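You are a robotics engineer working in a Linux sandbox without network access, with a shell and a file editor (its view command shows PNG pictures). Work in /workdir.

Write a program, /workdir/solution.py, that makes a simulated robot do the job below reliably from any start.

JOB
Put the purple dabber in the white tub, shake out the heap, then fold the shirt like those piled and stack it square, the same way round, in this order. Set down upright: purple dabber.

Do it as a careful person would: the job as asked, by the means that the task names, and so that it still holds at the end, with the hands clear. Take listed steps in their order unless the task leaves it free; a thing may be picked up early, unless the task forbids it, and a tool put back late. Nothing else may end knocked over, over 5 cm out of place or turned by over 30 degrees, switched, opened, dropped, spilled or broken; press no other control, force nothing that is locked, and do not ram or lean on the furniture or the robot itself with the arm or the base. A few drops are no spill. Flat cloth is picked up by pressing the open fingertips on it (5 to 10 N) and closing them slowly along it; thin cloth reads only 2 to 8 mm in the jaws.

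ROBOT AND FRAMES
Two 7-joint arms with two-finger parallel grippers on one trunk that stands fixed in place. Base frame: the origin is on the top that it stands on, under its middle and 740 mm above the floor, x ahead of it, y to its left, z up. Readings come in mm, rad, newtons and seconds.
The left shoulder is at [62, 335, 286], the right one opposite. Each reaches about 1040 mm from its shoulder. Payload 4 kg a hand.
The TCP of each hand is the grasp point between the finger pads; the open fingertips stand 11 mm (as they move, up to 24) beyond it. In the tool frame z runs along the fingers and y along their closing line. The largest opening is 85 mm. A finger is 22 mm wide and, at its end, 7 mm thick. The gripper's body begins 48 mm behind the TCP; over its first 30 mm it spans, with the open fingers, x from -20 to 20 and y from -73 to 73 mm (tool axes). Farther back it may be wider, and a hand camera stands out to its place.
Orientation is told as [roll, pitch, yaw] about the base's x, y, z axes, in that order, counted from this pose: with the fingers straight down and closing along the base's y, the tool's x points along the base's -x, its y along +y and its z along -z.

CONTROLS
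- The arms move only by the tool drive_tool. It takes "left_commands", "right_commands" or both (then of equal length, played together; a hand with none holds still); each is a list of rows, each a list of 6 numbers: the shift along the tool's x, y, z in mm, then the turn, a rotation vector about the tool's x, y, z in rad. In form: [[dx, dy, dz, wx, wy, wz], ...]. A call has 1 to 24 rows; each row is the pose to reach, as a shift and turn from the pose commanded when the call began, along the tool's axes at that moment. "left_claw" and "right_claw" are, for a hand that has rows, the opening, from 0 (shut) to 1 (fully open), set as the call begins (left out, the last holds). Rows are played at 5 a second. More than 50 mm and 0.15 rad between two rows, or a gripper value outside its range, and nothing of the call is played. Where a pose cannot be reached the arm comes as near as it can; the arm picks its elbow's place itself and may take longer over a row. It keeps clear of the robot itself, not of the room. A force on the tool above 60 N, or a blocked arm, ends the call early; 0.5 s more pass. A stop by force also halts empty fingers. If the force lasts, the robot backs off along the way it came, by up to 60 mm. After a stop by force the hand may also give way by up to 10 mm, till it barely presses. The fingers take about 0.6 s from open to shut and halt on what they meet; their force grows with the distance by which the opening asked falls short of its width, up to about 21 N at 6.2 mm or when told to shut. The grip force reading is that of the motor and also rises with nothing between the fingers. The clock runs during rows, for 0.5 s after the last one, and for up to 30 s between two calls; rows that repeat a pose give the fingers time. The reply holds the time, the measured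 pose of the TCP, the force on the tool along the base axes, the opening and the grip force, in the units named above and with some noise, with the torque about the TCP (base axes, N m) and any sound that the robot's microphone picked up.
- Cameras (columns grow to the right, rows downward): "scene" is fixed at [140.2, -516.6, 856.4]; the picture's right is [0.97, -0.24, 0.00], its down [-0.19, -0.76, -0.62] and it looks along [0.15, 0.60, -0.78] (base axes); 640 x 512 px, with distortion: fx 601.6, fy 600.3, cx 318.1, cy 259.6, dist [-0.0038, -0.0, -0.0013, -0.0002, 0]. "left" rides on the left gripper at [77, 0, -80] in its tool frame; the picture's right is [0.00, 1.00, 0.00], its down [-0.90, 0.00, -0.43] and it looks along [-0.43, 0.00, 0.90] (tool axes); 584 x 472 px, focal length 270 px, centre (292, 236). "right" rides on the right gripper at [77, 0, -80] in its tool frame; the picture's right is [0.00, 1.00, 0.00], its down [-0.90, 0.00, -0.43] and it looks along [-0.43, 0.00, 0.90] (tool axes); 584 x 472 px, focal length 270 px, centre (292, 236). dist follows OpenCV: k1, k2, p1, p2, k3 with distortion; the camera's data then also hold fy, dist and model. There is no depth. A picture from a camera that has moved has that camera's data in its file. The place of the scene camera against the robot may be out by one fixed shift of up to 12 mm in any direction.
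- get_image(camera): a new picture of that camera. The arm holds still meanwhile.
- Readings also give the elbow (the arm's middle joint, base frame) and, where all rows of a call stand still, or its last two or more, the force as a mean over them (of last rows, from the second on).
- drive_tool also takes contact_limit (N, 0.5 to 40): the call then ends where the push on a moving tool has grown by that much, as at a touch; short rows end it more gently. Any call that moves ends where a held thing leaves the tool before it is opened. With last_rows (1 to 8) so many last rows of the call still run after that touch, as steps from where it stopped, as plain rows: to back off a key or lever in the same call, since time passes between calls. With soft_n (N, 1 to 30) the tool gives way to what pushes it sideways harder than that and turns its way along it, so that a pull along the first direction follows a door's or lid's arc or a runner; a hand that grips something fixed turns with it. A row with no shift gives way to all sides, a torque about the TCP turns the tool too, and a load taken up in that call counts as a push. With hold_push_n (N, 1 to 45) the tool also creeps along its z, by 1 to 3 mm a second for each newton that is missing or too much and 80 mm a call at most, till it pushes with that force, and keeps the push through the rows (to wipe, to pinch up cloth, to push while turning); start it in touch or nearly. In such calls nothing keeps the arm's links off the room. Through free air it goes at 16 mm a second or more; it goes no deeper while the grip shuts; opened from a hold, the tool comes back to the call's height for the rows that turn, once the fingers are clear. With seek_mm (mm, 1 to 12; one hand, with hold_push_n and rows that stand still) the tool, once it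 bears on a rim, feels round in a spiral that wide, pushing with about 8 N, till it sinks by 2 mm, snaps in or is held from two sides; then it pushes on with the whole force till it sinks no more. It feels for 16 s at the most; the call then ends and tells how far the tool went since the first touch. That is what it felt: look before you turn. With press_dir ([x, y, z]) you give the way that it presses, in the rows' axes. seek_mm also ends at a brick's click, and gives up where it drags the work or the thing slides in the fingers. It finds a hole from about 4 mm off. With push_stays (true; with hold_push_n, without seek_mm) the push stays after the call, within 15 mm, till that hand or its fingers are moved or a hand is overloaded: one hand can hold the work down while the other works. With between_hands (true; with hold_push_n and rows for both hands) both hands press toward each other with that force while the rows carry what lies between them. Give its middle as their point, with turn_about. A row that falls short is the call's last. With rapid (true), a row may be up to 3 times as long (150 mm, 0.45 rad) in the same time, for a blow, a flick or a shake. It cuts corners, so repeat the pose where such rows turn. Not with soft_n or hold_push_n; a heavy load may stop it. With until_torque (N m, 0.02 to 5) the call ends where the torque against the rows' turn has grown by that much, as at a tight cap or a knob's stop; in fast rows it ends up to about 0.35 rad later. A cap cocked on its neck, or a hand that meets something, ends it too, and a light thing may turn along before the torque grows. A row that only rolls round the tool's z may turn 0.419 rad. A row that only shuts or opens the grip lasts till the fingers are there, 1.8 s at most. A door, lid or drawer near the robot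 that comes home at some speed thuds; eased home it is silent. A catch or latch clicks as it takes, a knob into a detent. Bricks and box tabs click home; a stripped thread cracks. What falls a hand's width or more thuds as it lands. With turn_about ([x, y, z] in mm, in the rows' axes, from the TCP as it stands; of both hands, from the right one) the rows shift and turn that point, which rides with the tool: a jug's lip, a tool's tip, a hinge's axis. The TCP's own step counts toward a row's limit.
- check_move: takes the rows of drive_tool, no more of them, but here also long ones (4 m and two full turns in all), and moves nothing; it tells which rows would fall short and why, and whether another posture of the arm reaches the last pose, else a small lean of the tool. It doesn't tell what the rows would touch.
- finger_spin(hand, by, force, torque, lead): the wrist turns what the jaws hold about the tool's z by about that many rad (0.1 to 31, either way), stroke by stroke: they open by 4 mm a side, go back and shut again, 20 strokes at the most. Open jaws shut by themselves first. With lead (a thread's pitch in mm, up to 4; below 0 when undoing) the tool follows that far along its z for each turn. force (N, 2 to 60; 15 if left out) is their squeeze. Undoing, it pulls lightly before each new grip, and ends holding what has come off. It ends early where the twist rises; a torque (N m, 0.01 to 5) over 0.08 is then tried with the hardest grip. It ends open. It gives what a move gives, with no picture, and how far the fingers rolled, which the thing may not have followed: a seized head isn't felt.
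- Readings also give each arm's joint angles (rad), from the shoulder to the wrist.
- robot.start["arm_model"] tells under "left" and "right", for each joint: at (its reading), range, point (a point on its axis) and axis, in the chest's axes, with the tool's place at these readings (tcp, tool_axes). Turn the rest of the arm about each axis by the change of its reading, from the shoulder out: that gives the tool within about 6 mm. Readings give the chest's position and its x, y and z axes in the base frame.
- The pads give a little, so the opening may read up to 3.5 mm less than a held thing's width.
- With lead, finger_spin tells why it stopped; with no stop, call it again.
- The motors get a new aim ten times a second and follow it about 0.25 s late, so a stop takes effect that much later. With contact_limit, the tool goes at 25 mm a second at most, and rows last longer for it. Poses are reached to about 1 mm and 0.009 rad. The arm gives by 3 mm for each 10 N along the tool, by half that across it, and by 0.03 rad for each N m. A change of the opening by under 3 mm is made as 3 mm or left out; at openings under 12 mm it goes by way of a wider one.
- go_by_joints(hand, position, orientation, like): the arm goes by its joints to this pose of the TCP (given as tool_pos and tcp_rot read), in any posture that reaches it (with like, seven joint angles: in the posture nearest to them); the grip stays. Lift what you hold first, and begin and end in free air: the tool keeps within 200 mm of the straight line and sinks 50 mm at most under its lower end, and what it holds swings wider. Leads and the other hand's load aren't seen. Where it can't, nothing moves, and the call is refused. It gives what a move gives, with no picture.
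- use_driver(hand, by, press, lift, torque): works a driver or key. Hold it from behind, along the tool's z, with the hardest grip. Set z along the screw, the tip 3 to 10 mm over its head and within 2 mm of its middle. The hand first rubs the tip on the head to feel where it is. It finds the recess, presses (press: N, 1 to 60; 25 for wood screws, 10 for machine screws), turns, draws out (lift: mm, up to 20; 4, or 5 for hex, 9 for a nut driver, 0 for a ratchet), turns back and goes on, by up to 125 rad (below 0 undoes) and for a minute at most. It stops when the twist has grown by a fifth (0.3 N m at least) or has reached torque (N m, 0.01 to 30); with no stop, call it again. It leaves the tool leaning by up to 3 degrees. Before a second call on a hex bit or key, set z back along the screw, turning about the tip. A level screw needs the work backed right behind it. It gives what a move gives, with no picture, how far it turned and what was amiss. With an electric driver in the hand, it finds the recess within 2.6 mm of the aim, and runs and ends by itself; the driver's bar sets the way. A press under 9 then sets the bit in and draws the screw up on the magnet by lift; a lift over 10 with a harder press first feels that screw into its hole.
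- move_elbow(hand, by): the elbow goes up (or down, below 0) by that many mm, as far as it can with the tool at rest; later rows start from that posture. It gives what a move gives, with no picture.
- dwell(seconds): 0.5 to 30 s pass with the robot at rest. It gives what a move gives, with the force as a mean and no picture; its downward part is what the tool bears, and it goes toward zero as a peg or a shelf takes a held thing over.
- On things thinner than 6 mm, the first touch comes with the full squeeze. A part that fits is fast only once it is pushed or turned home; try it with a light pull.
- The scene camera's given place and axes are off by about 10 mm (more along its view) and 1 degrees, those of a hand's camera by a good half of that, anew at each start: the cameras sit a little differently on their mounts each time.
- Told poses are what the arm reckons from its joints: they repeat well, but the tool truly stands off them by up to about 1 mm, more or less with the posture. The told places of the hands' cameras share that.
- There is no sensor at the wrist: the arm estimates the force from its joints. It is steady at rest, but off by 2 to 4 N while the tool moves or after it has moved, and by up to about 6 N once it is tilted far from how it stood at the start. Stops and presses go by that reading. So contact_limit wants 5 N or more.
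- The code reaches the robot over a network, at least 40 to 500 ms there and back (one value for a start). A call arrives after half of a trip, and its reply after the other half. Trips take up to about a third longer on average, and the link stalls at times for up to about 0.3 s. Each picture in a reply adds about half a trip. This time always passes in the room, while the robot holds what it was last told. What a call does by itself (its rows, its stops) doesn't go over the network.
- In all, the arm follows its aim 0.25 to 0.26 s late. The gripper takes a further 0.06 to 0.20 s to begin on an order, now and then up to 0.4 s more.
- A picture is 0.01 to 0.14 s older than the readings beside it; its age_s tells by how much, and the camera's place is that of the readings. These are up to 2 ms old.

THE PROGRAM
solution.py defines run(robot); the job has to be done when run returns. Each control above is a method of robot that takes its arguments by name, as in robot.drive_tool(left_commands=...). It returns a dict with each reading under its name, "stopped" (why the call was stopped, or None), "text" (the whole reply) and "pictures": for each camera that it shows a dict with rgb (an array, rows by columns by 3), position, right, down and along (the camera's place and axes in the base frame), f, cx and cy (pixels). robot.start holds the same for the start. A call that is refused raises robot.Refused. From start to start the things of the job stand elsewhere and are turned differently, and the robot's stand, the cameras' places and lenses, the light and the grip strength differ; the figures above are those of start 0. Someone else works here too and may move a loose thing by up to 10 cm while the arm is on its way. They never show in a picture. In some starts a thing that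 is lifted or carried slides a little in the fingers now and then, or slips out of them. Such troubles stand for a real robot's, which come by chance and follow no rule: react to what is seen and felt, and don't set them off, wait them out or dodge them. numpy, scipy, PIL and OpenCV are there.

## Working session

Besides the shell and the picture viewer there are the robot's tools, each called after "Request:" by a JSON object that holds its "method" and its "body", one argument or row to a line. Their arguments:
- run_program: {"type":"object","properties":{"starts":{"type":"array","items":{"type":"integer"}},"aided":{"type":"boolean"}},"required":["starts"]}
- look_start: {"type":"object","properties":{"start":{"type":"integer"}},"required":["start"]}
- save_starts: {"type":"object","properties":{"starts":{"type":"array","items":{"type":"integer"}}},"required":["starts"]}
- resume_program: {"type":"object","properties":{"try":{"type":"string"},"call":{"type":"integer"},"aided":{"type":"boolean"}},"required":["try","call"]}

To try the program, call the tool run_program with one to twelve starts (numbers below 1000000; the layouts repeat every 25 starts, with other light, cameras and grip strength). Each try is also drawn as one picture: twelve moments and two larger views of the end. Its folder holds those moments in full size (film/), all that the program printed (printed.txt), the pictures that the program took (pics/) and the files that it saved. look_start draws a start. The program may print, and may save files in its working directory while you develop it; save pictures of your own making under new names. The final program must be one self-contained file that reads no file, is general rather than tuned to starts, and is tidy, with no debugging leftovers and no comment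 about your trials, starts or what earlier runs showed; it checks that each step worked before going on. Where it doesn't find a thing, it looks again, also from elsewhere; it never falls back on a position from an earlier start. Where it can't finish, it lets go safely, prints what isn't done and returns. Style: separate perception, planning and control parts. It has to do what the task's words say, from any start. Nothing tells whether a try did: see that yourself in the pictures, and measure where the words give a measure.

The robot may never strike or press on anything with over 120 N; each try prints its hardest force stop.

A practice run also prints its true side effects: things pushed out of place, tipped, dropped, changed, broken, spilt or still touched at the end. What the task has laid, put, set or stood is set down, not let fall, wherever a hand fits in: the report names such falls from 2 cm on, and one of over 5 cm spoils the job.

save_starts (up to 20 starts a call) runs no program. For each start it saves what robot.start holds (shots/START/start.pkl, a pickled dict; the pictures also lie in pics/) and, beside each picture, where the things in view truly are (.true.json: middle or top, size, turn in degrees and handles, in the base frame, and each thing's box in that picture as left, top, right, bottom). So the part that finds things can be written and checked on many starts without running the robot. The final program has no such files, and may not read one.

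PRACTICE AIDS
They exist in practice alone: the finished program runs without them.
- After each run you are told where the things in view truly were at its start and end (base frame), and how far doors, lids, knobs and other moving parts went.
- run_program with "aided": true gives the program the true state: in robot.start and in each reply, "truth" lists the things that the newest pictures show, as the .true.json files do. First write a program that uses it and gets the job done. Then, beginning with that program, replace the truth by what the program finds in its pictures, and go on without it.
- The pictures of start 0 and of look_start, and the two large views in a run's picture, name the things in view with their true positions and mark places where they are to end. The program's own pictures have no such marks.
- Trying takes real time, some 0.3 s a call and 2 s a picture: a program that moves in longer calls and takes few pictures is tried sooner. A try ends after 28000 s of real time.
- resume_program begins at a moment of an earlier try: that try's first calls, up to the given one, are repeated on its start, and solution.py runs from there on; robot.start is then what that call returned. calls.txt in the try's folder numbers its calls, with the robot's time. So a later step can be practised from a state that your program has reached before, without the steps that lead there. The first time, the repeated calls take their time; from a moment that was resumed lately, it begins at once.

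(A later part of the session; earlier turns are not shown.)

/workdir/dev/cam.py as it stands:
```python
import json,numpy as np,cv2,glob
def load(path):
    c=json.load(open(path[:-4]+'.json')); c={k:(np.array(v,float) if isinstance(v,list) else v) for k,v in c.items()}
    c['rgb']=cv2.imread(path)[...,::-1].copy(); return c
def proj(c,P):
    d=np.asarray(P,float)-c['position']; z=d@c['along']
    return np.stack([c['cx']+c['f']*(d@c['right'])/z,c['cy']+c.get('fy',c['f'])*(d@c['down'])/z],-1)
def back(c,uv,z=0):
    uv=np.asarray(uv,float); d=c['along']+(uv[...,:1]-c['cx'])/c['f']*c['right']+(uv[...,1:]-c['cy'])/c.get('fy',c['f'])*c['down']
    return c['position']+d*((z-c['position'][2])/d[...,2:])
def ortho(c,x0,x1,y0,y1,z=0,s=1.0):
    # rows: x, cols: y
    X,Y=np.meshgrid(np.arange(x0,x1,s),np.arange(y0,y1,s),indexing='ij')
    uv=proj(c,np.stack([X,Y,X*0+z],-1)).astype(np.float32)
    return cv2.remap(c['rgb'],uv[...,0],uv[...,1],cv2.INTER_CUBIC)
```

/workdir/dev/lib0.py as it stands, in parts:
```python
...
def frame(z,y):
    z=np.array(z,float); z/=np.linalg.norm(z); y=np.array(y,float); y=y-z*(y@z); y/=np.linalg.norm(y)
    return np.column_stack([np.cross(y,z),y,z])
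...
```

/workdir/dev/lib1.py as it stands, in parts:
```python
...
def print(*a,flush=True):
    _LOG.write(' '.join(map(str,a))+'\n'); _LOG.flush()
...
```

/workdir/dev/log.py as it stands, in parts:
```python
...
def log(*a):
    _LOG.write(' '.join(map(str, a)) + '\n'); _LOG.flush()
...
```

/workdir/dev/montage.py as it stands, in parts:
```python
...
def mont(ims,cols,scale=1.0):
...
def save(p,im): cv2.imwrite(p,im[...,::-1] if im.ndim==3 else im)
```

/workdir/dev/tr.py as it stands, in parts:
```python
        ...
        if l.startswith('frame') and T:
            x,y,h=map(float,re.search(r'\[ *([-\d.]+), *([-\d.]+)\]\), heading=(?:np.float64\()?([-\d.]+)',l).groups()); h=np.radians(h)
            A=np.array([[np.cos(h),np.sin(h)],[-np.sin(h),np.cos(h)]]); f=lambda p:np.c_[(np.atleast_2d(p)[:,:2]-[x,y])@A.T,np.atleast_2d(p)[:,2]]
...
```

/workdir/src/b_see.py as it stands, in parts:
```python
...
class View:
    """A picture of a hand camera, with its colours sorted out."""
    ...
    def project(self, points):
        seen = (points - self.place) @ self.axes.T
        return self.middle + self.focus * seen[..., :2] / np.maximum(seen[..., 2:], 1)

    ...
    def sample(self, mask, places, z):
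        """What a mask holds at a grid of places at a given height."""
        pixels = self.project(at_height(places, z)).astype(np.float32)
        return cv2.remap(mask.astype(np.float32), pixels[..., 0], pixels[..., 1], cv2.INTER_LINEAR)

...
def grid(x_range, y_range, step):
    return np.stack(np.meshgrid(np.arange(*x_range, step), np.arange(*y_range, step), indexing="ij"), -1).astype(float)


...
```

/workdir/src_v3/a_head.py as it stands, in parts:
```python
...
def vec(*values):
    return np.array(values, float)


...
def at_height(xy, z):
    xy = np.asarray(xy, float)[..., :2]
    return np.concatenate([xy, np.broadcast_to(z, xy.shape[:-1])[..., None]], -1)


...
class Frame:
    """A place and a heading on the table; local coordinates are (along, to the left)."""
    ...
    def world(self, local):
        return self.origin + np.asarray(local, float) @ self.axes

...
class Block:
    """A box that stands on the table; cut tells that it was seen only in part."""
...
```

```bash
cd /workdir; grep -av '^  find\|^  camera\|truth' runs/031_start110/log.txt | sed 's/np.float64//g; s/array//g; s/ (.*cpu [0-9]*)//' | sed -n '24,135p' | cut -c1-250
```

```text
#22 picture<look<locate<see_tub get_image {'camera': 'right'}
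#23 follow<travel<look t=62.9 L(400 -50 222) w85.1 F(0 1 1) e34 R(242 -423 256) w85.1 F(1 -2 -1) e114  
#24 raise_elbows<follow<travel<look t=64.5 L(400 -50 222) w85.1 F(0 1 1) e34 R(243 -423 256) w85.1 F(-0 -1 1) e76  
#25 picture<look<locate<see_shirt get_image {'camera': 'right'}
hem (14.0, None) roof None area 27920.067329320125
  plan_corner_hang 2.3s -> 5.5 Hold(side=1, turns=([-182., -228.])) Frame(origin=([ 120., -270.]), heading=(15.0)) 
#26 follow<travel<pinch t=71.0 L(300 -254 186) w42.4 F(1 0 -1) e66 R(229 -520 201) w41.9 F(-0 2 2) e3  
#27 raise_elbows<follow<travel<pinch t=72.5 L(300 -254 186) w42.4 F(0 1 0) e45 R(229 -519 201) w41.9 F(-0 2 2) e3  
#28 follow<travel<pinch t=75.1 L(233 -391 111) w42.4 F(-0 -1 1) e33 R(220 -583 112) w41.9 F(0 -1 2) e27  
#29 pinch<hang_by_corners<shake_out t=76.6 L(234 -392 24) w42.9 F(-2 4 5) e40 R(220 -583 22) w41.9 F(0 0 3) e22  
#30 set_jaws<pinch<hang_by_corners t=82.5 L(234 -393 25) w4.0 F(-2 3 6) e39 R(221 -583 24) w5.6 F(-0 1 7) e22  
#31 follow<carry<stretch_and_shake t=85.6 L(215 -289 400) w4.0 F(1 -0 -1) e37 R(194 -571 402) w5.6 F(0 -1 -1) e3  
#32 follow<carry<stretch_and_shake t=87.9 L(114 -111 499) w3.5 F(1 -1 1) e33 R(185 -467 500) w5.6 F(-0 -2 2) e53  ['left hand out of reach, approached as far as the arm can: row 7 (row 7: the arm would meet the other arm; short by 5.0 mm and 0.0 rad)
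trouble an arm fell short of its pose
#33 set_jaws<put_down<fold_and_stack t=89.4 L(113 -111 499) w41.6 F(0 -0 2) e34 R(186 -467 501) w5.6 F(-1 -2 2) e52  
#34 follow<put_down<fold_and_stack t=94.1 L(399 -50 225) w41.6 F(-0 3 1) e38 R(199 -469 583) w5.6 F(-0 -1 -2) e52  
#35 follow<put_down<fold_and_stack t=99.0 L(400 214 225) w41.6 F(0 -0 1) e20 R(287 -181 583) w5.1 F(2 -1 -1) e132  
#36 raise_elbows<follow<put_down<fold_and_stack t=100.8 L(400 214 225) w41.6 F(0 -0 1) e20 R(287 -181 583) w5.1 F(1 -0 -0) e86  
#37 follow<put_down<fold_and_stack t=105.6 L(400 196 225) w41.6 F(0 2 -1) e23 R(329 -185 355) w5.1 F(2 1 0) e23  
#38 follow<put_down<fold_and_stack t=109.1 L(400 -50 224) w41.6 F(-0 1 1) e43 R(328 -430 54) w5.1 F(1 2 1) e37  
#39 set_jaws<let_go<put_down t=110.7 L(400 -49 224) w41.6 F(-0 0 1) e42 R(329 -431 54) w41.9 F(-1 2 1) e37  
#40 rise<let_go<put_down t=112.1 L(400 -49 224) w41.6 F(-0 0 1) e43 R(328 -431 164) w42.4 F(1 0 0) e27  
#41 follow<travel<look t=115.2 L(330 -166 436) w85.1 F(-1 2 1) e37 R(399 -612 224) w85.1 F(2 1 0) e38  
#42 picture<look<locate<see_shirt get_image {'camera': 'left'}
hem (14.0, None) roof None area 45495.01451899315
  plan_corner_hang 1.4s -> 4.7 Hold(side=1, turns=([-199.,  -97.])) Frame(origin=([ 120., -270.]), heading=(15.0)) 
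#43 follow<travel<pinch t=121.5 L(268 -90 111) w42.4 F(0 1 -1) e58 R(352 -406 111) w42.4 F(0 -1 0) e51  
#44 pinch<hang_by_corners<shake_out t=123.5 L(268 -90 24) w42.4 F(0 2 6) e53 R(352 -406 24) w45.1 F(2 0 8) e39  
#45 set_jaws<pinch<hang_by_corners t=129.4 L(267 -92 26) w6.7 F(-1 0 10) e53 R(353 -406 26) w5.1 F(0 1 13) e39  
#46 follow<carry<stretch_and_shake t=132.7 L(239 -88 318) w6.4 F(3 -0 -0) e44 R(325 -414 320) w4.8 F(-1 2 -3) e12  
#47 follow<carry<stretch_and_shake t=135.2 L(89 -80 504) w6.4 F(1 1 -0) e36 R(186 -446 504) w4.8 F(2 2 -0) e15  
#48 stretch_and_shake<hang_by_corners<shake_out t=137.7 L(80 -43 504) w6.4 F(-1 -4 1) e29 R(196 -483 504) w4.8 F(0 2 0) e3  
#49 stretch_and_shake<hang_by_corners<shake_out t=140.1 L(81 -44 504) w6.4 F(2 0 -0) e31 R(196 -483 504) w4.8 F(0 0 -2) e1  
#50 follow<carry<hang_by_corners t=143.4 L(168 -24 275) w6.4 F(0 -0 1) e34 R(283 -459 274) w4.8 F(-1 -0 1) e5  
#51 follow<carry<hang_by_corners t=145.8 L(361 -51 79) w6.4 F(-1 -0 1) e61 R(437 -340 78) w4.8 F(0 -0 1) e63  
#52 set_jaws<let_go<hang_by_corners t=147.3 L(360 -51 79) w42.4 F(-1 0 1) e61 R(437 -341 79) w41.9 F(-0 -0 0) e62  
#53 rise<let_go<hang_by_corners t=149.6 L(361 -50 188) w42.4 F(1 2 -1) e56 R(439 -341 189) w41.9 F(1 2 -0) e54  
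#54 follow<travel<look t=152.1 L(318 -107 300) w84.8 F(2 1 1) e43 R(418 -473 207) w85.1 F(3 -0 1) e42  
#55 follow<travel<look t=154.7 L(277 -162 411) w84.8 F(-0 1 -0) e34 R(399 -604 224) w85.1 F(-0 1 -0) e41  
#56 picture<look<locate<see_shirt get_image {'camera': 'left'}
hem (14.0, None) roof None area 66976.00998824758
  plan_corner_hang 3.4s -> 4.9 Hold(side=1, turns=([-216.,  -53.])) Frame(origin=([ 120., -270.]), heading=(15.0)) 
#57 follow<travel<pinch t=161.9 L(253 -132 288) w41.9 F(-2 0 -0) e47 R(352 -496 194) w42.4 F(1 -1 2) e40  
#58 follow<travel<pinch t=164.2 L(228 -102 112) w41.9 F(-0 0 0) e63 R(304 -389 112) w42.4 F(1 2 2) e55  
#59 pinch<hang_by_corners<shake_out t=166.3 L(228 -103 24) w42.4 F(0 -1 8) e63 R(304 -389 25) w39.2 F(-1 2 8) e37  
#60 set_jaws<pinch<hang_by_corners t=172.2 L(228 -104 26) w4.0 F(0 -2 10) e63 R(306 -389 27) w4.8 F(2 2 12) e40  
#61 follow<carry<stretch_and_shake t=174.7 L(205 -99 320) w4.0 F(1 2 0) e52 R(283 -398 318) w4.5 F(0 1 -1) e54  
#62 follow<carry<stretch_and_shake t=177.7 L(93 -84 504) w4.0 F(5 -13 0) e40 R(185 -442 504) w4.5 F(-2 14 0) e33  
#63 stretch_and_shake<hang_by_corners<shake_out t=179.3 L(93 -82 505) w4.0 F(6 -12 -2) e39 R(184 -442 503) w4.0 F(-3 12 0) e24 stopped in row 1 (right hand): the force on the tool changed by as much as was asked; the commanded pose now lies on the ro
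#64 stretch_and_shake<hang_by_corners<shake_out t=181.8 L(91 -86 504) w4.0 F(4 -10 -1) e43 R(184 -439 504) w4.0 F(-3 12 -2) e40  
#65 follow<carry<hang_by_corners t=184.3 L(178 -65 276) w4.0 F(4 -9 1) e49 R(273 -418 273) w4.0 F(-2 10 1) e29  
#66 follow<carry<hang_by_corners t=186.6 L(356 -41 79) w4.0 F(2 -0 1) e81 R(443 -354 79) w3.2 F(2 2 0) e89  
trouble an arm fell short of its pose
#67 set_jaws<let_go<put_down t=188.1 L(356 -40 78) w41.9 F(1 1 1) e78 R(443 -353 79) w41.9 F(1 2 0) e90  
#68 rise<let_go<put_down t=189.6 L(357 -40 189) w41.9 F(0 1 1) e71 R(444 -354 190) w41.9 F(-0 2 0) e80  
#69 follow<travel<look t=192.1 L(377 -88 312) w85.1 F(-1 2 -2) e55 R(422 -466 207) w85.1 F(-1 1 0) e68  
#70 raise_elbows<follow<travel<look t=193.6 L(377 -88 311) w85.1 F(-1 2 -1) e55 R(422 -466 206) w85.1 F(-1 1 1) e58  
#71 follow<travel<look t=195.5 L(398 -135 434) w85.1 F(1 1 0) e35 R(400 -579 224) w85.1 F(-1 2 -1) e54  
#72 picture<look<locate<see_shirt get_image {'camera': 'left'}
hem (14.0, None) roof None area 81011.04472342602
  plan_corner_hang 1.8s -> 4.8 Hold(side=1, turns=([-181.,  -76.])) Frame(origin=([ 120., -270.]), heading=(15.0)) 
#73 follow<travel<pinch t=201.9 L(199 -65 110) w42.4 F(0 2 -0) e46 R(342 -371 112) w42.4 F(-0 -0 2) e52  
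#74 pinch<hang_by_corners<shake_out t=203.9 L(199 -66 24) w41.9 F(2 1 8) e42 R(342 -371 24) w42.4 F(-2 -0 7) e36  
#75 set_jaws<pinch<hang_by_corners t=209.9 L(199 -67 26) w4.8 F(2 1 11) e43 R(343 -372 26) w7.2 F(1 -1 11) e35  
#76 follow<carry<stretch_and_shake t=212.4 L(176 -69 319) w4.8 F(0 0 -0) e35 R(322 -383 320) w4.0 F(-0 1 -2) e17  
#77 follow<carry<stretch_and_shake t=215.4 L(93 -80 505) w4.5 F(2 2 0) e34 R(187 -446 505) w4.0 F(2 2 -1) e11  
#78 stretch_and_shake<hang_by_corners<shake_out t=217.8 L(83 -45 505) w4.5 F(-1 0 -0) e28 R(198 -483 504) w4.0 F(-1 3 -0) e9  
#79 stretch_and_shake<hang_by_corners<shake_out t=220.3 L(83 -45 505) w4.5 F(-2 0 -2) e29 R(198 -483 504) w4.0 F(-0 1 -1) e6  
#80 follow<carry<hang_by_corners t=223.5 L(169 -26 274) w4.5 F(1 1 3) e28 R(284 -459 275) w4.0 F(-0 2 -0) e2  
#81 follow<carry<hang_by_corners t=226.0 L(361 -50 77) w4.5 F(-0 1 1) e56 R(437 -340 80) w4.0 F(-0 1 -0) e56  
#82 set_jaws<let_go<hang_by_corners t=228.4 L(360 -50 78) w42.4 F(-0 1 1) e56 R(438 -340 80) w41.9 F(-1 0 -0) e56  
#83 rise<let_go<hang_by_corners t=230.7 L(362 -50 187) w42.4 F(0 -2 -1) e51 R(438 -340 189) w41.9 F(1 2 1) e49  
#84 follow<travel<look t=234.0 L(321 -107 298) w85.1 F(-1 -1 -0) e43 R(420 -471 207) w84.8 F(1 3 1) e38  
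#85 follow<travel<look t=235.9 L(279 -163 409) w85.1 F(1 0 -1) e37 R(399 -603 224) w84.8 F(-1 3 -0) e33  
#86 picture<look<locate<see_shirt get_image {'camera': 'left'}
hem (14.0, None) roof None area 62069.64751907706
  plan_corner_hang 2.4s -> 4.8 Hold(side=1, turns=([-235., -169.])) Frame(origin=([ 120., -270.]), heading=(15.0)) 
#87 follow<travel<pinch t=242.6 L(261 -134 286) w41.9 F(0 0 -1) e44 R(445 -490 194) w41.9 F(-0 1 -0) e23  
#88 follow<travel<pinch t=245.8 L(242 -104 111) w41.9 F(0 0 -1) e61 R(490 -375 112) w41.9 F(1 0 2) e13  
#89 pinch<hang_by_corners<shake_out t=247.4 L(240 -105 25) w43.2 F(1 4 11) e62 R(490 -374 22) w41.9 F(-1 0 4) e12  
#90 set_jaws<pinch<hang_by_corners t=249.5 L(239 -106 27) w4.8 F(-2 1 14) e63 R(490 -375 24) w3.2 F(-0 1 6) e12  
#91 follow<carry<stretch_and_shake t=253.2 L(185 -109 401) w4.5 F(-1 2 -1) e47 R(436 -383 402) w3.2 F(1 1 -1) e8  
#92 follow<carry<stretch_and_shake t=256.5 L(94 -81 504) w4.0 F(-0 -2 -0) e46 R(188 -446 505) w3.2 F(1 0 2) e49  
#93 stretch_and_shake<hang_by_corners<shake_out t=259.0 L(86 -53 504) w4.0 F(1 -3 0) e40 R(196 -476 505) w3.2 F(-0 3 -0) e58 stopped in row 1 (right hand): the force on the tool changed by as much as was asked; the commanded pose now lies on the row'
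#94 stretch_and_shake<hang_by_corners<shake_out t=261.6 L(83 -55 504) w4.0 F(1 0 -0) e42 R(193 -471 505) w3.2 F(-1 4 -2) e56  
#95 follow<carry<hang_by_corners t=264.1 L(170 -36 274) w4.0 F(1 -1 -1) e48 R(281 -447 274) w3.2 F(-2 3 1) e11  
#96 follow<carry<hang_by_corners t=267.2 L(359 -50 80) w4.0 F(1 -2 1) e84 R(438 -342 79) w3.2 F(0 2 2) e5  
#97 raise_elbows<follow<carry<hang_by_corners t=268.7 L(359 -50 80) w4.0 F(1 -1 0) e48 R(438 -342 79) w3.2 F(0 2 2) e5  
#98 set_jaws<let_go<hang_by_corners t=270.3 L(359 -50 80) w41.9 F(1 -1 0) e48 R(438 -342 79) w42.4 F(-0 1 2) e6  
#99 rise<let_go<hang_by_corners t=272.6 L(359 -50 188) w41.9 F(1 2 -0) e40 R(438 -341 188) w41.9 F(-1 1 1) e6  
#100 follow<travel<look t=276.8 L(400 157 225) w85.1 F(2 0 -0) e23 R(277 -163 410) w85.1 F(0 1 -1) e2  
#101 picture<look<locate<see_shirt get_image {'camera': 'right'}
hem ((3.9652436254286), (Frame(origin=([ 181., -198.]), heading=(8.097105554702466)), (309.60851231477267))) roof None area 75740.80171266089
  plan_hem_hang 3.5s -> 27.4 Hold(side=-1, turns=([-225., -135.])) Frame(origin=([ 130., -210.]), heading=0) 
#102 follow<travel<pinch t=284.0 L(288 49 194) w36.5 F(2 0 0) e29 R(250 -251 287) w36.5 F(-1 2 1) e6  
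#103 follow<travel<pinch t=286.5 L(177 -58 112) w36.5 F(0 2 -1) e47 R(223 -338 114) w36.5 F(0 1 1) e29  
#104 pinch<hang_by_hem<shake_out t=288.7 L(177 -59 25) w36.8 F(2 2 6) e45 R(224 -338 26) w36.5 F(2 2 11) e27  
#105 set_jaws<pinch<hang_by_hem t=291.4 L(178 -61 27) w2.4 F(2 -0 9) e45 R(224 -338 28) w3.5 F(2 5 15) e27  
#106 follow<carry<stretch_and_shake t=295.3 L(316 -38 436) w2.4 F(0 1 -0) e29 R(357 -313 435) w3.2 F(0 2 -0) e14  
#107 follow<carry<stretch_and_shake t=298.7 L(532 -66 542) w2.4 F(1 0 -1) e26 R(536 -348 543) w3.2 F(1 2 -2) e22  
#108 stretch_and_shake<hang_by_hem<shake_out t=302.1 L(533 -67 540) w2.4 F(-2 0 1) e24 R(537 -348 543) w3.2 F(-0 0 0) e21  
#109 follow<carry<hang_by_hem t=305.1 L(398 -71 259) w2.4 F(1 -0 1) e41 R(404 -349 258) w3.2 F(-0 -0 2) e17  
#110 follow<carry<hang_by_hem t=308.0 L(146 -71 44) w2.4 F(-1 1 0) e14 R(162 -354 40) w3.2 F(0 2 3) e51  
#111 set_jaws<let_go<hang_by_hem t=309.5 L(146 -71 44) w42.4 F(-0 2 -0) e16 R(162 -354 40) w42.4 F(0 2 3) e51  
#112 rise<let_go<hang_by_hem t=310.9 L(146 -71 165) w42.4 F(-0 -0 -0) e29 R(163 -355 161) w42.4 F(-1 1 -0) e32  
#113 follow<travel<look t=313.8 L(273 50 195) w85.1 F(0 1 0) e19 R(220 -282 318) w84.8 F(-1 -1 0) e24  
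#114 follow<travel<look t=316.3 L(400 170 225) w85.1 F(0 -0 -1) e6 R(276 -210 471) w84.8 F(0 -2 0) e23  
#115 picture<look<locate<see_shirt get_image {'camera': 'right'}
frame Frame(origin=([ 135., -213.]), heading=(-0.3545846750028052)) area 134621 cut False roof [285. -20.]
   sides [-150. -159. -161. -159. -162. -158. -157. -160. -190. -201. -202. -202. -163. -114.] [160. 160. 159. 159. 159. 159. 158. 157. 167. 173. 193. 184. 165.  71.]
   ends [-8. -8. -9. -9. -2.  3.  3.  1.  0.  0. -0. -0. -0.] [408. 416. 421. 414. 409. 407. 410. 409. 417. 407. 403. 397. 391.]
  plan_half_fold 9.4s -> 14.5 Hold(side=-1, turns=([-180.,    0.])) Frame(origin=([270., -20.]), heading=-90) 
```

```bash
cd /workdir; for s in 116 109; do echo == $s; grep -av '^  camera\|truth\|^  find_pile' runs/031_start$s/log.txt | sed 's/np.float64//g; s/array//g; s/ (.*cpu [0-9]*)//' | sed -n '1,/plan_corner/p' | cut -c1-200; done
```

```text
== 116
#1 swing_to<go_home<survey<run t=8.1 L(400 300 420) w85.1 F(2 0 -0) e4 R(358 -289 370) w85.1 F(-0 -0 -0) e220  
#2 swing_to<go_home<survey<run t=15.8 L(400 300 420) w85.1 F(2 0 -0) e4 R(400 -300 420) w85.1 F(-2 -0 -1) e5  
#3 picture<survey<run<run get_image {'camera': 'left'}
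#4 picture<survey<run<run get_image {'camera': 'right'}
  find_tub 0.2s -> None
  find_tub 0.2s -> Block(frame=Frame(origin=([ 472., -260.]), heading=0), size=(115.0, 115.0), top=40.0, cut=np.False_)
  find_dabber 0.1s -> Dabber(place=([440., 214.]), lying=None, cut=False)
  find_dabber 0.1s -> Dabber(place=([431., 195.]), lying=None, cut=False)
#5 follow<travel<look t=19.8 L(400 120 224) w85.1 F(0 1 0) e23 R(409 -261 228) w85.1 F(-2 -1 -2) e7  
#6 picture<look<locate<see_tub get_image {'camera': 'right'}
  find_tub 0.2s -> Block(frame=Frame(origin=([ 476., -260.]), heading=4), size=(115.0, 115.0), top=40.0, cut=np.False_)
  find_dabber 0.0s -> None
#7 follow<travel<look t=23.4 L(400 390 224) w85.1 F(-0 -1 1) e3 R(390 10 195) w85.1 F(-1 -2 -1) e31  
#8 follow<travel<look t=25.5 L(400 593 224) w85.1 F(0 -1 -0) e13 R(377 213 172) w85.1 F(-2 -3 -2) e29  
#9 picture<look<locate<put_dabber_in_tub get_image {'camera': 'right'}
  find_dabber 0.1s -> Dabber(place=([439., 208.]), lying=None, cut=False)
  plan_into_tub 0.5s -> Transfer(hand='right', take=([439., 208., 25., -15., 0., -0.]), put=([ 491., -273., 29., -39., 0., -0.]))
#10 follow<travel<move_dabber t=29.1 L(400 588 224) w85.1 F(0 -0 0) e13 R(439 207 92) w85.1 F(-1 -1 -2) e28  
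#11 picture<move_dabber<put_dabber_in_tub<run get_image {'camera': 'right'}
  find_dabber 0.1s -> Dabber(place=([441., 209.]), lying=None, cut=False)
#12 set_jaws<move_dabber<put_dabber_in_tub t=30.4 L(400 588 224) w85.1 F(0 -0 0) e13 R(439 207 93) w60.1 F(-1 -1 -2) e28  
#13 move_dabber<put_dabber_in_tub<run t=32.8 L(400 589 224) w85.1 F(1 -0 0) e13 R(440 207 48) w60.1 F(-2 -2 -2) e31  
#14 set_jaws<move_dabber<put_dabber_in_tub t=34.4 L(400 589 224) w85.1 F(1 -0 0) e13 R(441 207 49) w21.6 F(-0 -2 -2) e31  
#15 move_dabber<put_dabber_in_tub<run t=39.7 L(401 108 224) w85.1 F(0 1 1) e24 R(491 -273 117) w21.6 F(-2 -3 -0) e27  
#16 picture<move_dabber<put_dabber_in_tub<run get_image {'camera': 'right'}
  shows_tub 0.0s -> np.False_
#17 move_dabber<put_dabber_in_tub<run t=44.9 L(401 588 224) w85.1 F(1 1 -0) e13 R(440 208 124) w21.6 F(-1 -1 -2) e30  
#18 set_down<move_dabber<put_dabber_in_tub t=50.2 L(400 589 224) w85.1 F(0 1 -1) e13 R(441 208 47) w21.6 F(-2 -0 1) e35  
#19 set_jaws<let_go<set_down t=51.2 L(400 589 224) w85.1 F(0 1 -0) e13 R(441 208 46) w44.0 F(-2 -3 -1) e34  
#20 rise<let_go<set_down t=52.4 L(400 589 224) w85.1 F(0 0 -0) e13 R(440 208 163) w44.0 F(0 -1 -1) e29  
#21 follow<travel<look t=56.0 L(404 327 226) w85.1 F(0 1 -0) e7 R(428 -53 182) w85.1 F(0 -1 -2) e40  
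#22 follow<travel<look t=58.6 L(409 1 227) w85.1 F(1 0 0) e30 R(412 -379 205) w85.1 F(-1 -2 -1) e15  
#23 follow<travel<look t=61.0 L(414 -260 228) w85.1 F(1 1 -0) e18 R(399 -640 224) w85.1 F(-3 -1 -1) e4  
#24 picture<look<locate<see_tub get_image {'camera': 'left'}
  find_tub 0.3s -> Block(frame=Frame(origin=([ 476., -256.]), heading=4), size=(115.0, 115.0), top=40.0, cut=np.False_)
  find_dabber 0.0s -> None
#25 follow<travel<look t=64.9 L(393 7 197) w85.1 F(-1 -0 -0) e27 R(400 -373 224) w85.1 F(-0 -4 -2) e15  
#26 follow<travel<look t=66.9 L(378 208 173) w85.1 F(0 -1 0) e13 R(400 -172 224) w85.1 F(-0 -2 -1) e32  
#27 picture<look<locate<put_dabber_in_tub get_image {'camera': 'left'}
  find_dabber 0.1s -> Dabber(place=([440., 211.]), lying=None, cut=False)
  plan_into_tub 0.6s -> Transfer(hand='right', take=([440., 211., 25., -30., 0., -0.]), put=([ 487., -266., 29., -42., 0., -0.]))
#28 follow<travel<move_dabber t=70.0 L(389 400 198) w85.1 F(0 -1 -0) e2 R(419 19 193) w85.1 F(-1 -3 -2) e48  
#29 follow<travel<move_dabber t=73.0 L(400 591 224) w85.1 F(0 -0 -1) e16 R(439 211 93) w85.1 F(-1 -1 -3) e35  
#30 picture<move_dabber<put_dabber_in_tub<run get_image {'camera': 'right'}
  find_dabber 0.1s -> Dabber(place=([441., 208.]), lying=None, cut=False)
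#31 set_jaws<move_dabber<put_dabber_in_tub t=74.4 L(400 591 224) w85.1 F(0 -0 -1) e16 R(440 211 92) w60.5 F(-1 -1 -3) e35  
#32 move_dabber<put_dabber_in_tub<run t=77.6 L(400 588 224) w85.1 F(0 0 1) e15 R(441 208 48) w60.5 F(0 -2 -0) e35  
#33 set_jaws<move_dabber<put_dabber_in_tub t=78.8 L(400 588 224) w85.1 F(0 0 1) e15 R(441 208 48) w21.6 F(0 -1 0) e35  
#34 move_dabber<put_dabber_in_tub<run t=83.9 L(401 115 224) w85.1 F(1 0 0) e21 R(487 -267 117) w21.6 F(-2 -1 -4) e40  
#35 picture<move_dabber<put_dabber_in_tub<run get_image {'camera': 'right'}
  shows_tub 0.0s -> np.False_
#36 move_dabber<put_dabber_in_tub<run t=88.9 L(400 588 224) w85.1 F(1 1 1) e15 R(441 208 124) w21.6 F(-1 -2 -4) e34  
#37 set_down<move_dabber<put_dabber_in_tub t=93.8 L(400 588 224) w85.1 F(1 1 1) e15 R(441 208 48) w21.6 F(-0 0 0) e39 stopped in row 20 (right hand): the force on the tool changed by as much as was as
#38 set_jaws<let_go<set_down t=95.5 L(400 589 224) w85.1 F(0 1 0) e16 R(441 208 48) w44.0 F(-1 -0 -0) e39  
#39 rise<let_go<set_down t=96.8 L(400 589 224) w85.1 F(0 1 0) e16 R(441 208 164) w44.0 F(-0 -0 -2) e33  
#40 follow<travel<look t=100.4 L(400 324 224) w85.1 F(1 1 1) e6 R(429 -39 200) w85.1 F(-1 0 -2) e36  
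#41 follow<travel<look t=102.4 L(399 125 224) w85.1 F(1 1 0) e21 R(421 -224 228) w85.1 F(-2 -1 -3) e15  
#42 picture<look<locate<see_tub get_image {'camera': 'right'}
  find_tub 0.2s -> Block(frame=Frame(origin=([ 476., -258.]), heading=4), size=(115.0, 115.0), top=40.0, cut=np.False_)
  find_dabber 0.1s -> Dabber(place=([439., 198.]), lying=190, cut=False)
#43 follow<travel<look t=106.1 L(400 383 223) w85.1 F(0 0 0) e2 R(399 34 196) w85.1 F(0 -2 -2) e40  
#44 follow<travel<look t=108.9 L(400 579 224) w85.1 F(-0 -0 -0) e14 R(383 229 173) w85.1 F(-2 -1 -0) e33  
#45 picture<look<locate<put_dabber_in_tub get_image {'camera': 'right'}
  find_dabber 0.1s -> Dabber(place=([439., 208.]), lying=None, cut=False)
  plan_into_tub 0.5s -> Transfer(hand='right', take=([439., 208., 25., -30., 0., -0.]), put=([ 488., -268., 29., -40., 0., -0.]))
#46 follow<travel<move_dabber t=111.3 L(400 589 224) w85.1 F(1 0 0) e15 R(439 209 94) w85.1 F(-2 -0 -2) e44  
#47 picture<move_dabber<put_dabber_in_tub<run get_image {'camera': 'right'}
  find_dabber 0.1s -> Dabber(place=([490., 224.]), lying=None, cut=False)
trouble the dabber is not under the hand
#48 set_jaws<let_go<release_dabber t=112.3 L(400 589 224) w85.1 F(1 0 0) e15 R(439 208 94) w85.1 F(-2 -1 -2) e44  
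#49 rise<let_go<release_dabber t=113.5 L(400 589 224) w85.1 F(1 0 0) e15 R(438 208 204) w85.1 F(0 -2 -4) e34  
#50 follow<travel<look t=116.8 L(400 323 224) w85.1 F(2 1 -0) e5 R(428 -40 218) w85.1 F(-0 0 -2) e44  
#51 follow<travel<look t=118.8 L(400 123 224) w85.1 F(-0 1 1) e21 R(420 -227 228) w85.1 F(-1 0 -1) e19  
#52 picture<look<locate<see_tub get_image {'camera': 'right'}
  find_tub 0.2s -> Block(frame=Frame(origin=([ 476., -258.]), heading=4), size=(115.0, 115.0), top=40.0, cut=np.False_)
  find_dabber 0.0s -> None
#53 follow<travel<look t=121.8 L(427 225 173) w85.1 F(-0 -1 0) e13 R(399 -156 224) w85.1 F(-2 -1 -0) e35  
#54 picture<look<locate<put_dabber_in_tub get_image {'camera': 'left'}
  find_dabber 0.1s -> Dabber(place=([509., 234.]), lying=None, cut=False)
  plan_into_tub 0.5s -> Transfer(hand='left', take=([509., 234., 25., -15., -10., 3.]), put=([ 487., -268., 29., -40., -8., 6.]))
#55 follow<travel<move_dabber t=124.6 L(506 235 93) w85.1 F(-0 0 1) e25 R(399 -147 224) w85.1 F(-1 -4 -2) e36  
#56 picture<move_dabber<put_dabber_in_tub<run get_image {'camera': 'left'}
  find_dabber 0.1s -> Dabber(place=([510., 233.]), lying=None, cut=False)
#57 set_jaws<move_dabber<put_dabber_in_tub t=126.1 L(505 235 93) w60.5 F(0 0 1) e25 R(399 -147 224) w85.1 F(-1 -4 -2) e36  
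#58 move_dabber<put_dabber_in_tub<run t=128.5 L(506 235 48) w60.5 F(0 -1 1) e22 R(399 -147 224) w85.1 F(-1 -4 -2) e36  
#59 set_jaws<move_dabber<put_dabber_in_tub t=129.9 L(506 235 48) w21.6 F(-0 -1 1) e22 R(399 -147 224) w85.1 F(-1 -4 -2) e36  
#60 move_dabber<put_dabber_in_tub<run t=134.5 L(484 -264 116) w21.6 F(-1 1 -0) e18 R(399 -648 223) w85.1 F(1 -2 -0) e4  
#61 picture<move_dabber<put_dabber_in_tub<run get_image {'camera': 'left'}
  shows_tub 0.0s -> np.True_
#62 set_down<move_dabber<put_dabber_in_tub t=138.7 L(485 -265 52) w21.6 F(0 -0 3) e18 R(399 -648 224) w85.1 F(1 -2 0) e3  
#63 set_jaws<let_go<set_down t=139.9 L(484 -264 50) w44.0 F(-0 1 0) e18 R(399 -648 224) w85.1 F(1 -2 0) e3  
#64 rise<let_go<set_down t=141.2 L(484 -264 164) w44.0 F(-0 1 0) e16 R(399 -648 224) w85.1 F(1 -2 0) e3  
#65 follow<travel<look t=144.4 L(442 -71 194) w85.1 F(-0 -1 -0) e27 R(410 -438 225) w85.1 F(-1 -1 -0) e10  
#66 follow<travel<look t=147.1 L(400 122 224) w85.1 F(-0 0 0) e21 R(420 -227 227) w85.1 F(-1 -1 -2) e23  
#67 picture<look<locate<see_tub get_image {'camera': 'right'}
  find_tub 0.2s -> Block(frame=Frame(origin=([ 476., -258.]), heading=4), size=(115.0, 115.0), top=40.0, cut=np.False_)
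  find_dabber 0.1s -> Dabber(place=([ 485., -268.]), lying=None, cut=False)
#68 follow<travel<look t=150.4 L(254 -54 243) w85.1 F(-0 2 -1) e25 R(407 -424 225) w85.1 F(-1 1 -2) e9  
#69 follow<travel<look t=152.0 L(156 -173 256) w85.1 F(-1 0 -0) e24 R(399 -555 224) w85.1 F(1 1 -0) e7  
#70 picture<look<locate<see_shirt get_image {'camera': 'left'}
hem (14.0, None) roof None area 27921.04052755289
  plan_corner_hang 2.1s -> 2.6 Hold(side=1, turns=([-181.,  -49.])) Frame(origin=([170., 110.]), heading=(-15.0)) 
== 109
#1 swing_to<go_home<survey<run t=8.0 L(400 300 420) w85.1 F(1 -1 1) e4 R(430 -332 318) w85.1 F(0 0 0) e261  
#2 swing_to<go_home<survey<run t=16.1 L(400 300 420) w85.1 F(1 -1 1) e4 R(400 -301 421) w85.1 F(1 1 0) e5  
#3 picture<survey<run<run get_image {'camera': 'left'}
#4 picture<survey<run<run get_image {'camera': 'right'}
  find_tub 0.2s -> None
  find_tub 0.1s -> Block(frame=Frame(origin=([ 392., -284.]), heading=56), size=(115.0, 115.0), top=40.0, cut=np.False_)
  find_dabber 0.1s -> Dabber(place=([382., 226.]), lying=None, cut=False)
  find_dabber 0.1s -> Dabber(place=([377., 209.]), lying=None, cut=False)
#5 follow<travel<look t=22.4 L(401 96 223) w85.1 F(-1 -0 1) e26 R(328 -284 227) w85.1 F(2 -0 -1) e2  
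#6 picture<look<locate<see_tub get_image {'camera': 'right'}
  find_tub 0.3s -> Block(frame=Frame(origin=([ 394., -282.]), heading=56), size=(115.0, 115.0), top=40.0, cut=np.False_)
  find_dabber 0.0s -> None
#7 follow<travel<look t=27.1 L(400 351 224) w85.1 F(2 -1 1) e7 R(323 -30 199) w85.1 F(1 1 -0) e46  
#8 follow<travel<look t=30.0 L(399 605 224) w85.1 F(-1 -0 0) e13 R(317 225 171) w85.1 F(1 2 0) e58  
#9 picture<look<locate<put_dabber_in_tub get_image {'camera': 'right'}
  find_dabber 0.1s -> Dabber(place=([382., 220.]), lying=None, cut=False)
  plan_into_tub 0.6s -> Transfer(hand='right', take=([382., 220., 25., -45., 0., -0.]), put=([ 397., -301., 29., -80., 0., -0.]))
#10 follow<travel<move_dabber t=34.6 L(399 600 223) w85.1 F(0 0 2) e13 R(381 219 92) w85.1 F(1 0 -0) e43  
#11 picture<move_dabber<put_dabber_in_tub<run get_image {'camera': 'right'}
  find_dabber 0.1s -> Dabber(place=([290., 249.]), lying=None, cut=False)
trouble the dabber is not under the hand
#12 set_jaws<let_go<release_dabber t=37.4 L(399 600 223) w85.1 F(0 0 2) e13 R(381 221 92) w85.1 F(1 -0 -1) e43  
#13 rise<let_go<release_dabber t=39.0 L(399 600 223) w85.1 F(0 0 2) e13 R(381 220 203) w85.1 F(0 1 -2) e36  
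#14 follow<travel<look t=42.6 L(380 329 225) w85.1 F(0 0 2) e7 R(387 -51 209) w85.1 F(1 1 -2) e41  
#15 follow<travel<look t=46.4 L(353 -10 226) w85.1 F(1 -0 0) e41 R(395 -389 218) w85.1 F(2 1 -1) e9  
#16 follow<travel<look t=49.2 L(333 -282 227) w85.1 F(-0 -0 2) e28 R(401 -661 224) w85.1 F(1 0 -1) e2  
#17 picture<look<locate<see_tub get_image {'camera': 'left'}
  find_tub 0.2s -> Block(frame=Frame(origin=([ 396., -278.]), heading=56), size=(115.0, 115.0), top=40.0, cut=np.False_)
  find_dabber 0.0s -> None
#18 follow<travel<look t=53.9 L(284 -34 200) w85.1 F(1 0 1) e31 R(400 -397 224) w85.1 F(2 0 -1) e10  
#19 follow<travel<look t=56.8 L(235 216 172) w85.1 F(-0 1 2) e3 R(400 -131 222) w85.1 F(1 0 0) e36  
#20 picture<look<locate<put_dabber_in_tub get_image {'camera': 'left'}
  find_dabber 0.1s -> Dabber(place=([292., 246.]), lying=None, cut=False)
  plan_into_tub 0.5s -> Transfer(hand='right', take=([292., 246., 25., -60., 0., -0.]), put=([ 399., -295., 29., -79., 0., -0.]))
#21 follow<travel<move_dabber t=60.7 L(317 421 198) w85.1 F(0 1 1) e4 R(345 58 192) w85.1 F(2 1 -1) e43  
#22 follow<travel<move_dabber t=64.2 L(399 626 224) w85.1 F(-1 0 3) e81 R(290 247 93) w85.1 F(2 1 -0) e40  
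#23 raise_elbows<follow<travel<move_dabber t=65.8 L(399 625 223) w85.1 F(-1 0 1) e58 R(290 246 93) w85.1 F(2 1 -0) e40  
#24 picture<move_dabber<put_dabber_in_tub<run get_image {'camera': 'right'}
  find_dabber 0.1s -> Dabber(place=([293., 248.]), lying=None, cut=False)
#25 set_jaws<move_dabber<put_dabber_in_tub t=68.8 L(399 625 223) w85.1 F(-1 0 1) e58 R(290 246 93) w60.0 F(2 1 -0) e40  
#26 move_dabber<put_dabber_in_tub<run t=71.5 L(399 628 223) w85.1 F(1 -1 0) e58 R(291 248 48) w60.5 F(2 0 0) e40  
#27 set_jaws<move_dabber<put_dabber_in_tub t=73.3 L(399 628 223) w85.1 F(1 -1 0) e59 R(291 248 48) w21.6 F(2 1 0) e40  
#28 move_dabber<put_dabber_in_tub<run t=78.9 L(401 85 223) w85.1 F(-1 1 1) e11 R(398 -294 117) w21.6 F(2 1 -1) e28  
#29 picture<move_dabber<put_dabber_in_tub<run get_image {'camera': 'right'}
  shows_tub 0.0s -> np.True_
#30 set_down<move_dabber<put_dabber_in_tub t=84.3 L(401 85 224) w85.1 F(-1 1 1) e10 R(399 -294 52) w21.6 F(1 0 -0) e30 stopped in row 17 (right hand): the force on the tool changed by as much as was a
#31 set_jaws<let_go<set_down t=85.8 L(401 85 224) w85.1 F(-1 1 1) e10 R(399 -294 52) w43.9 F(1 0 -1) e30  
#32 rise<let_go<set_down t=87.5 L(401 85 223) w85.1 F(-1 1 1) e11 R(399 -294 164) w43.9 F(0 1 -0) e25  
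#33 follow<travel<look t=90.2 L(400 102 224) w85.1 F(0 -0 0) e10 R(396 -216 228) w85.1 F(1 0 -0) e23  
#34 picture<look<locate<see_tub get_image {'camera': 'right'}
  find_tub 0.2s -> Block(frame=Frame(origin=([ 398., -276.]), heading=56), size=(115.0, 115.0), top=40.0, cut=np.False_)
  find_dabber 0.1s -> Dabber(place=([ 399., -292.]), lying=None, cut=False)
#35 follow<travel<look t=94.1 L(263 7 239) w85.1 F(-1 1 0) e6 R(398 -343 226) w85.1 F(1 0 0) e11  
#36 follow<travel<look t=96.1 L(125 -90 255) w85.1 F(-0 -0 1) e21 R(400 -471 222) w85.1 F(1 0 -2) e6  
#37 picture<look<locate<see_shirt get_image {'camera': 'left'}
hem (14.0, None) roof None area 28095.455234076486
  plan_corner_hang 1.7s -> 4.1 Hold(side=1, turns=([-182.,  -43.])) Frame(origin=([150.,  30.]), heading=(0.0)) 
```

```bash
cd /workdir; grep -a '^#63\|^#93\|^#32 ' runs/031_start110/log.txt | cut -c1-700; ls runs/031_start110/pics | grep png | tr '\n' ' '; ls runs/031_start116/pics | grep png | tr '\n' ' '; cat > dev/rc.py <<'E'
"""rc.py RUN:START ... : every picture of the shirt during shaking out, from above, with the true corners and the pinches that followed"""
import sys,glob,re,os,ast; sys.path.insert(0,'/workdir/dev')
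from cam import *; from montage import *
ims=[]
for a in sys.argv[1:]:
    r,s=a.split(':'); d=f'/workdir/runs/{r}_start{s}'; L=open(d+'/log.txt').read().split('\n')
    fs=sorted(f for f in glob.glob(d+'/pics/*.png') if not os.path.basename(f).startswith('000')); n=0
    for i,l in enumerate(L):
        if 'get_image' not in l: continue
        n+=1
        if 'see_shirt' not in l or not L[i+1].startswith('   truth'): continue
        T=ast.literal_eval(L[i+1][9:].strip()); x,y=T['centre'][:2]; R=300; sc=1.5
        im=ortho(load(fs[n-1]),x-R,x+R,y-R,y+R,5+40*(T['centre'][2]>40),sc).copy(); px=lambda p:(int((p[1]-y+R)/sc),int((p[0]-x+R)/sc))
        for p,c in zip(T['own_corners']+[T['neck']],[(255,0,0)]*2+[(0,0,255)]*2+[(0,160,0)]): cv2.circle(im,px(p),4,c,-1)
        tag=''
        for m in L[i+1:]:
            if 'see_shirt get_image' in m: break
            if 'set_jaws<pinch' in m:
                for q in re.findall(r'[LR]\((-?\d+) (-?\d+)',m): cv2.drawMarker(im,px(list(map(int,q))),(0,0,0),cv2.MARKER_TILTED_CROSS,12,2)
                tag=m.split('<')[2].split()[0]; break
        ims.append(lab(im,f'{s} {l.split()[0]} {tag}'))
save('/workdir/viz/s.png',mont(ims,min(5,len(ims)),0.9 if len(ims)<16 else 0.75))
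E
cd dev; python3 rc.py 031:110
```

```text
#32 follow<carry<stretch_and_shake t=87.9 (272s cpu 6) L(114 -111 499) w3.5 F(1 -1 1) e33 R(185 -467 500) w5.6 F(-0 -2 2) e53  ['left hand out of reach, approached as far as the arm can: row 7 (row 7: the arm would meet the other arm; short by 5.0 mm and 0.0 rad)']
#63 stretch_and_shake<hang_by_corners<shake_out t=179.3 (969s cpu 13) L(93 -82 505) w4.0 F(6 -12 -2) e39 R(184 -442 503) w4.0 F(-3 12 0) e24 stopped in row 1 (right hand): the force on the tool changed by as much as was asked; the commanded pose now lies on the row's line, as far along as the tool got ["stopped in row 1 (right hand): the force on the tool changed by as much as was asked; the commanded pose now lies on the row's line, as far along as the tool got"]
#93 stretch_and_shake<hang_by_corners<shake_out t=259.0 (1718s cpu 19) L(86 -53 504) w4.0 F(1 -3 0) e40 R(196 -476 505) w3.2 F(-0 3 -0) e58 stopped in row 1 (right hand): the force on the tool changed by as much as was asked; the commanded pose now lies on the row's line, as far along as the tool got ["stopped in row 1 (right hand): the force on the tool changed by as much as was asked; the commanded pose now lies on the row's line, as far along as the tool got"]
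000_left.png 000_right.png 000_scene.png 005_left.png 006_right.png 010_right.png 014_right.png 017_right.png 024_right.png 030_right.png 034_right.png 059_left.png 078_left.png 098_left.png 115_left.png 132_right.png 148_right.png 165_left.png 169_left.png 190_left.png 193_right.png 000_left.png 000_right.png 000_scene.png 005_left.png 006_right.png 008_right.png 012_right.png 015_right.png 022_right.png 034_left.png 038_left.png 042_right.png 049_right.png 058_right.png 062_right.png 064_right.png 071_right.png 073_left.png 075_left.png 082_left.png 089_right.png 093_left.png 116_left.png 134_left.png 152_left.png 155_left.png 174_left.png 178_right.png 
```

View /workdir/viz/s.png

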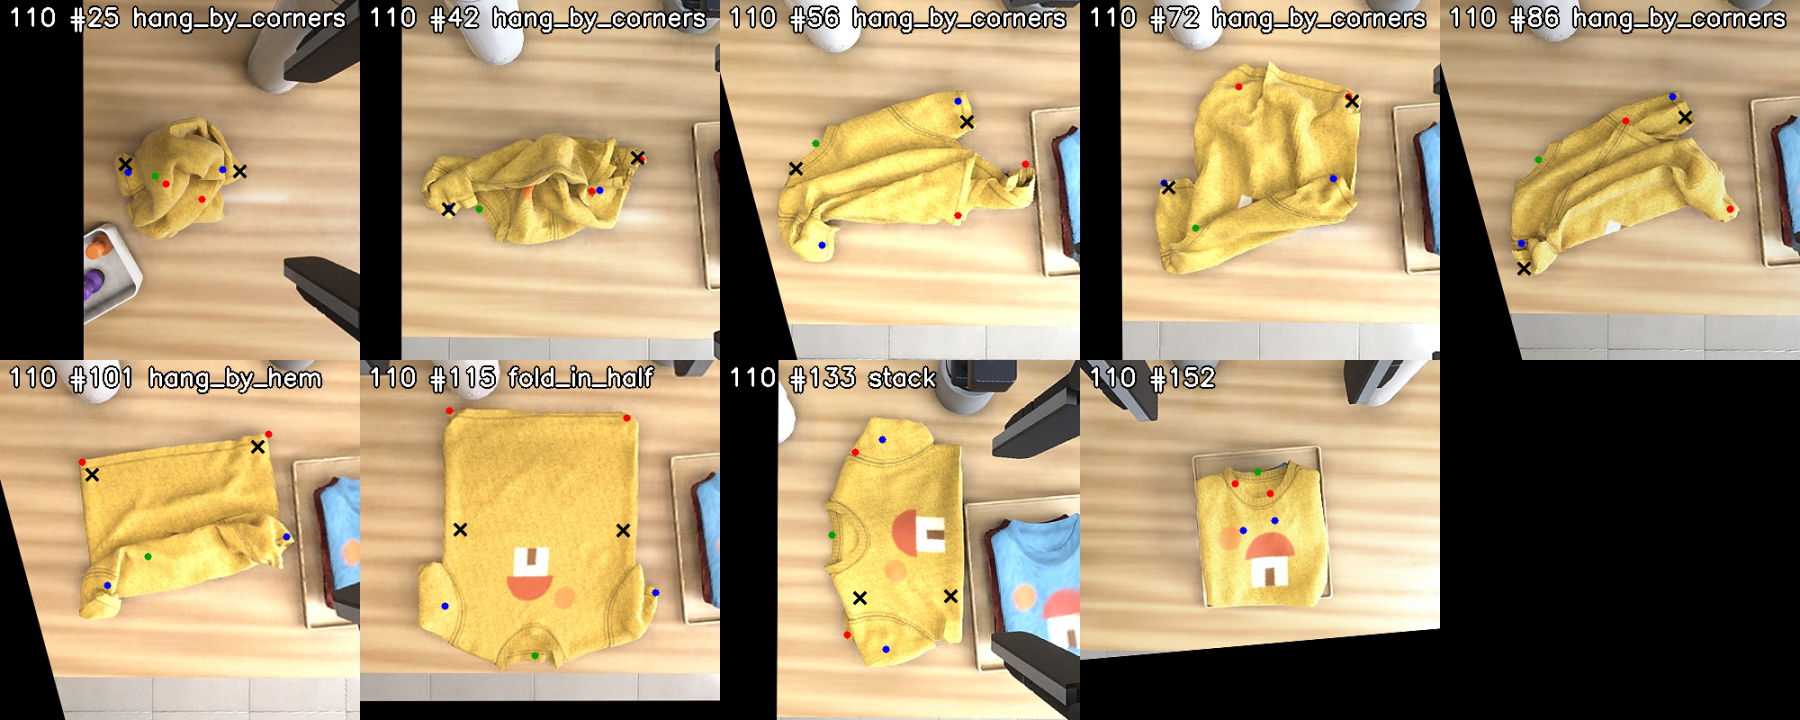

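```bash
cd /workdir/dev; cat > st.py <<'E'
import sys,glob,re,os; sys.path.insert(0,'/workdir/dev')
from cam import load; from montage import *
def log(*a): pass
exec(''.join(open(f'/workdir/src/{n}.py').read() for n in('a_head','b_see')))
ims=[]
for d in sorted(glob.glob('/workdir/runs/03[0-9]_*')+glob.glob('/workdir/runs/026_*')):
    L=open(d+'/log.txt').read().split('\n'); fs=sorted(f for f in glob.glob(d+'/pics/*.png') if not os.path.basename(f).startswith('000')); n=0; sh={}
    for i,l in enumerate(L):
        if 'get_image' in l: n+=1; cam=l.split("'")[-2]
        if 'camera_shift' in l and 'None' not in l: sh[cam]=vec(*map(float,re.findall(r'-?\d+\.',l.split('->')[1])))
        if l.startswith('  find_tub') and 'Block' in l:
            x,y,h=map(float,re.search(r'\[ *([-\d.]+), *([-\d.]+)\]\), heading=(\d+)',l).groups()); tub=Block(Frame(vec(x,y),h),(115,115),40)
        if 'shows_tub' in l:
            v=View(load(fs[n-1]),sh.get(cam,np.zeros(3)),[]); places=tub.frame.world(grid(*[(-48,49)]*2,4)); seen=v.clear&~v.purple&~v.red
            a,b=v.sample(v.wood&seen,places,40).sum(),v.sample(seen,places,40).sum()
            print(os.path.basename(d),cam,round(a/b,2),int(b),end=' | ')
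            if a/b>0.04 or len(ims)<2:
                im=v.rgb.copy(); im2=im.copy(); im2[v.wood]=(255,0,0); 
                for p in v.project(at_height(places[::3,::3].reshape(-1,2),40)): cv2.circle(im2,tuple(map(int,p)),1,(0,0,255),-1)
                ims+=[lab(im,os.path.basename(d)),im2]
save('/workdir/viz/s.png',mont(ims[:12],4,0.75))
E
python3 st.py
```

```text
026_start0 right 0.0 399 | 026_start1 right 0.01 445 | 026_start10 right 0.0 339 | 026_start13 left 0.01 384 | 026_start14 right 0.0 386 | 026_start2 right 0.11 428 | 026_start20 left 0.0 426 | 026_start22 left 0.0 397 | 026_start3 right 0.0 349 | 026_start4 right 0.0 407 | 026_start5 right 0.0 342 | 026_start7 right 0.01 408 | 030_start1 right 0.0 422 | 030_start13 left 0.01 391 | 030_start16 right 0.0 375 | 030_start2 right 0.1 437 | 030_start5 right 0.0 348 | 030_start7 right 0.01 401 | 031_start104 right 0.01 430 | 031_start107 left 0.0 395 | 031_start109 right 0.0 327 | 031_start110 right 0.0 314 | 031_start112 right 0.0 414 | 031_start113 left 0.0 389 | 031_start114 right 0.04 417 | 031_start116 right 0.17 345 | 031_start116 right 0.13 383 | 031_start116 left 0.02 362 | 031_start120 right 0.0 400 | 031_start121 left 0.01 484 | 031_start122 left 0.0 414 | 031_start123 right 0.0 337 | 
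```

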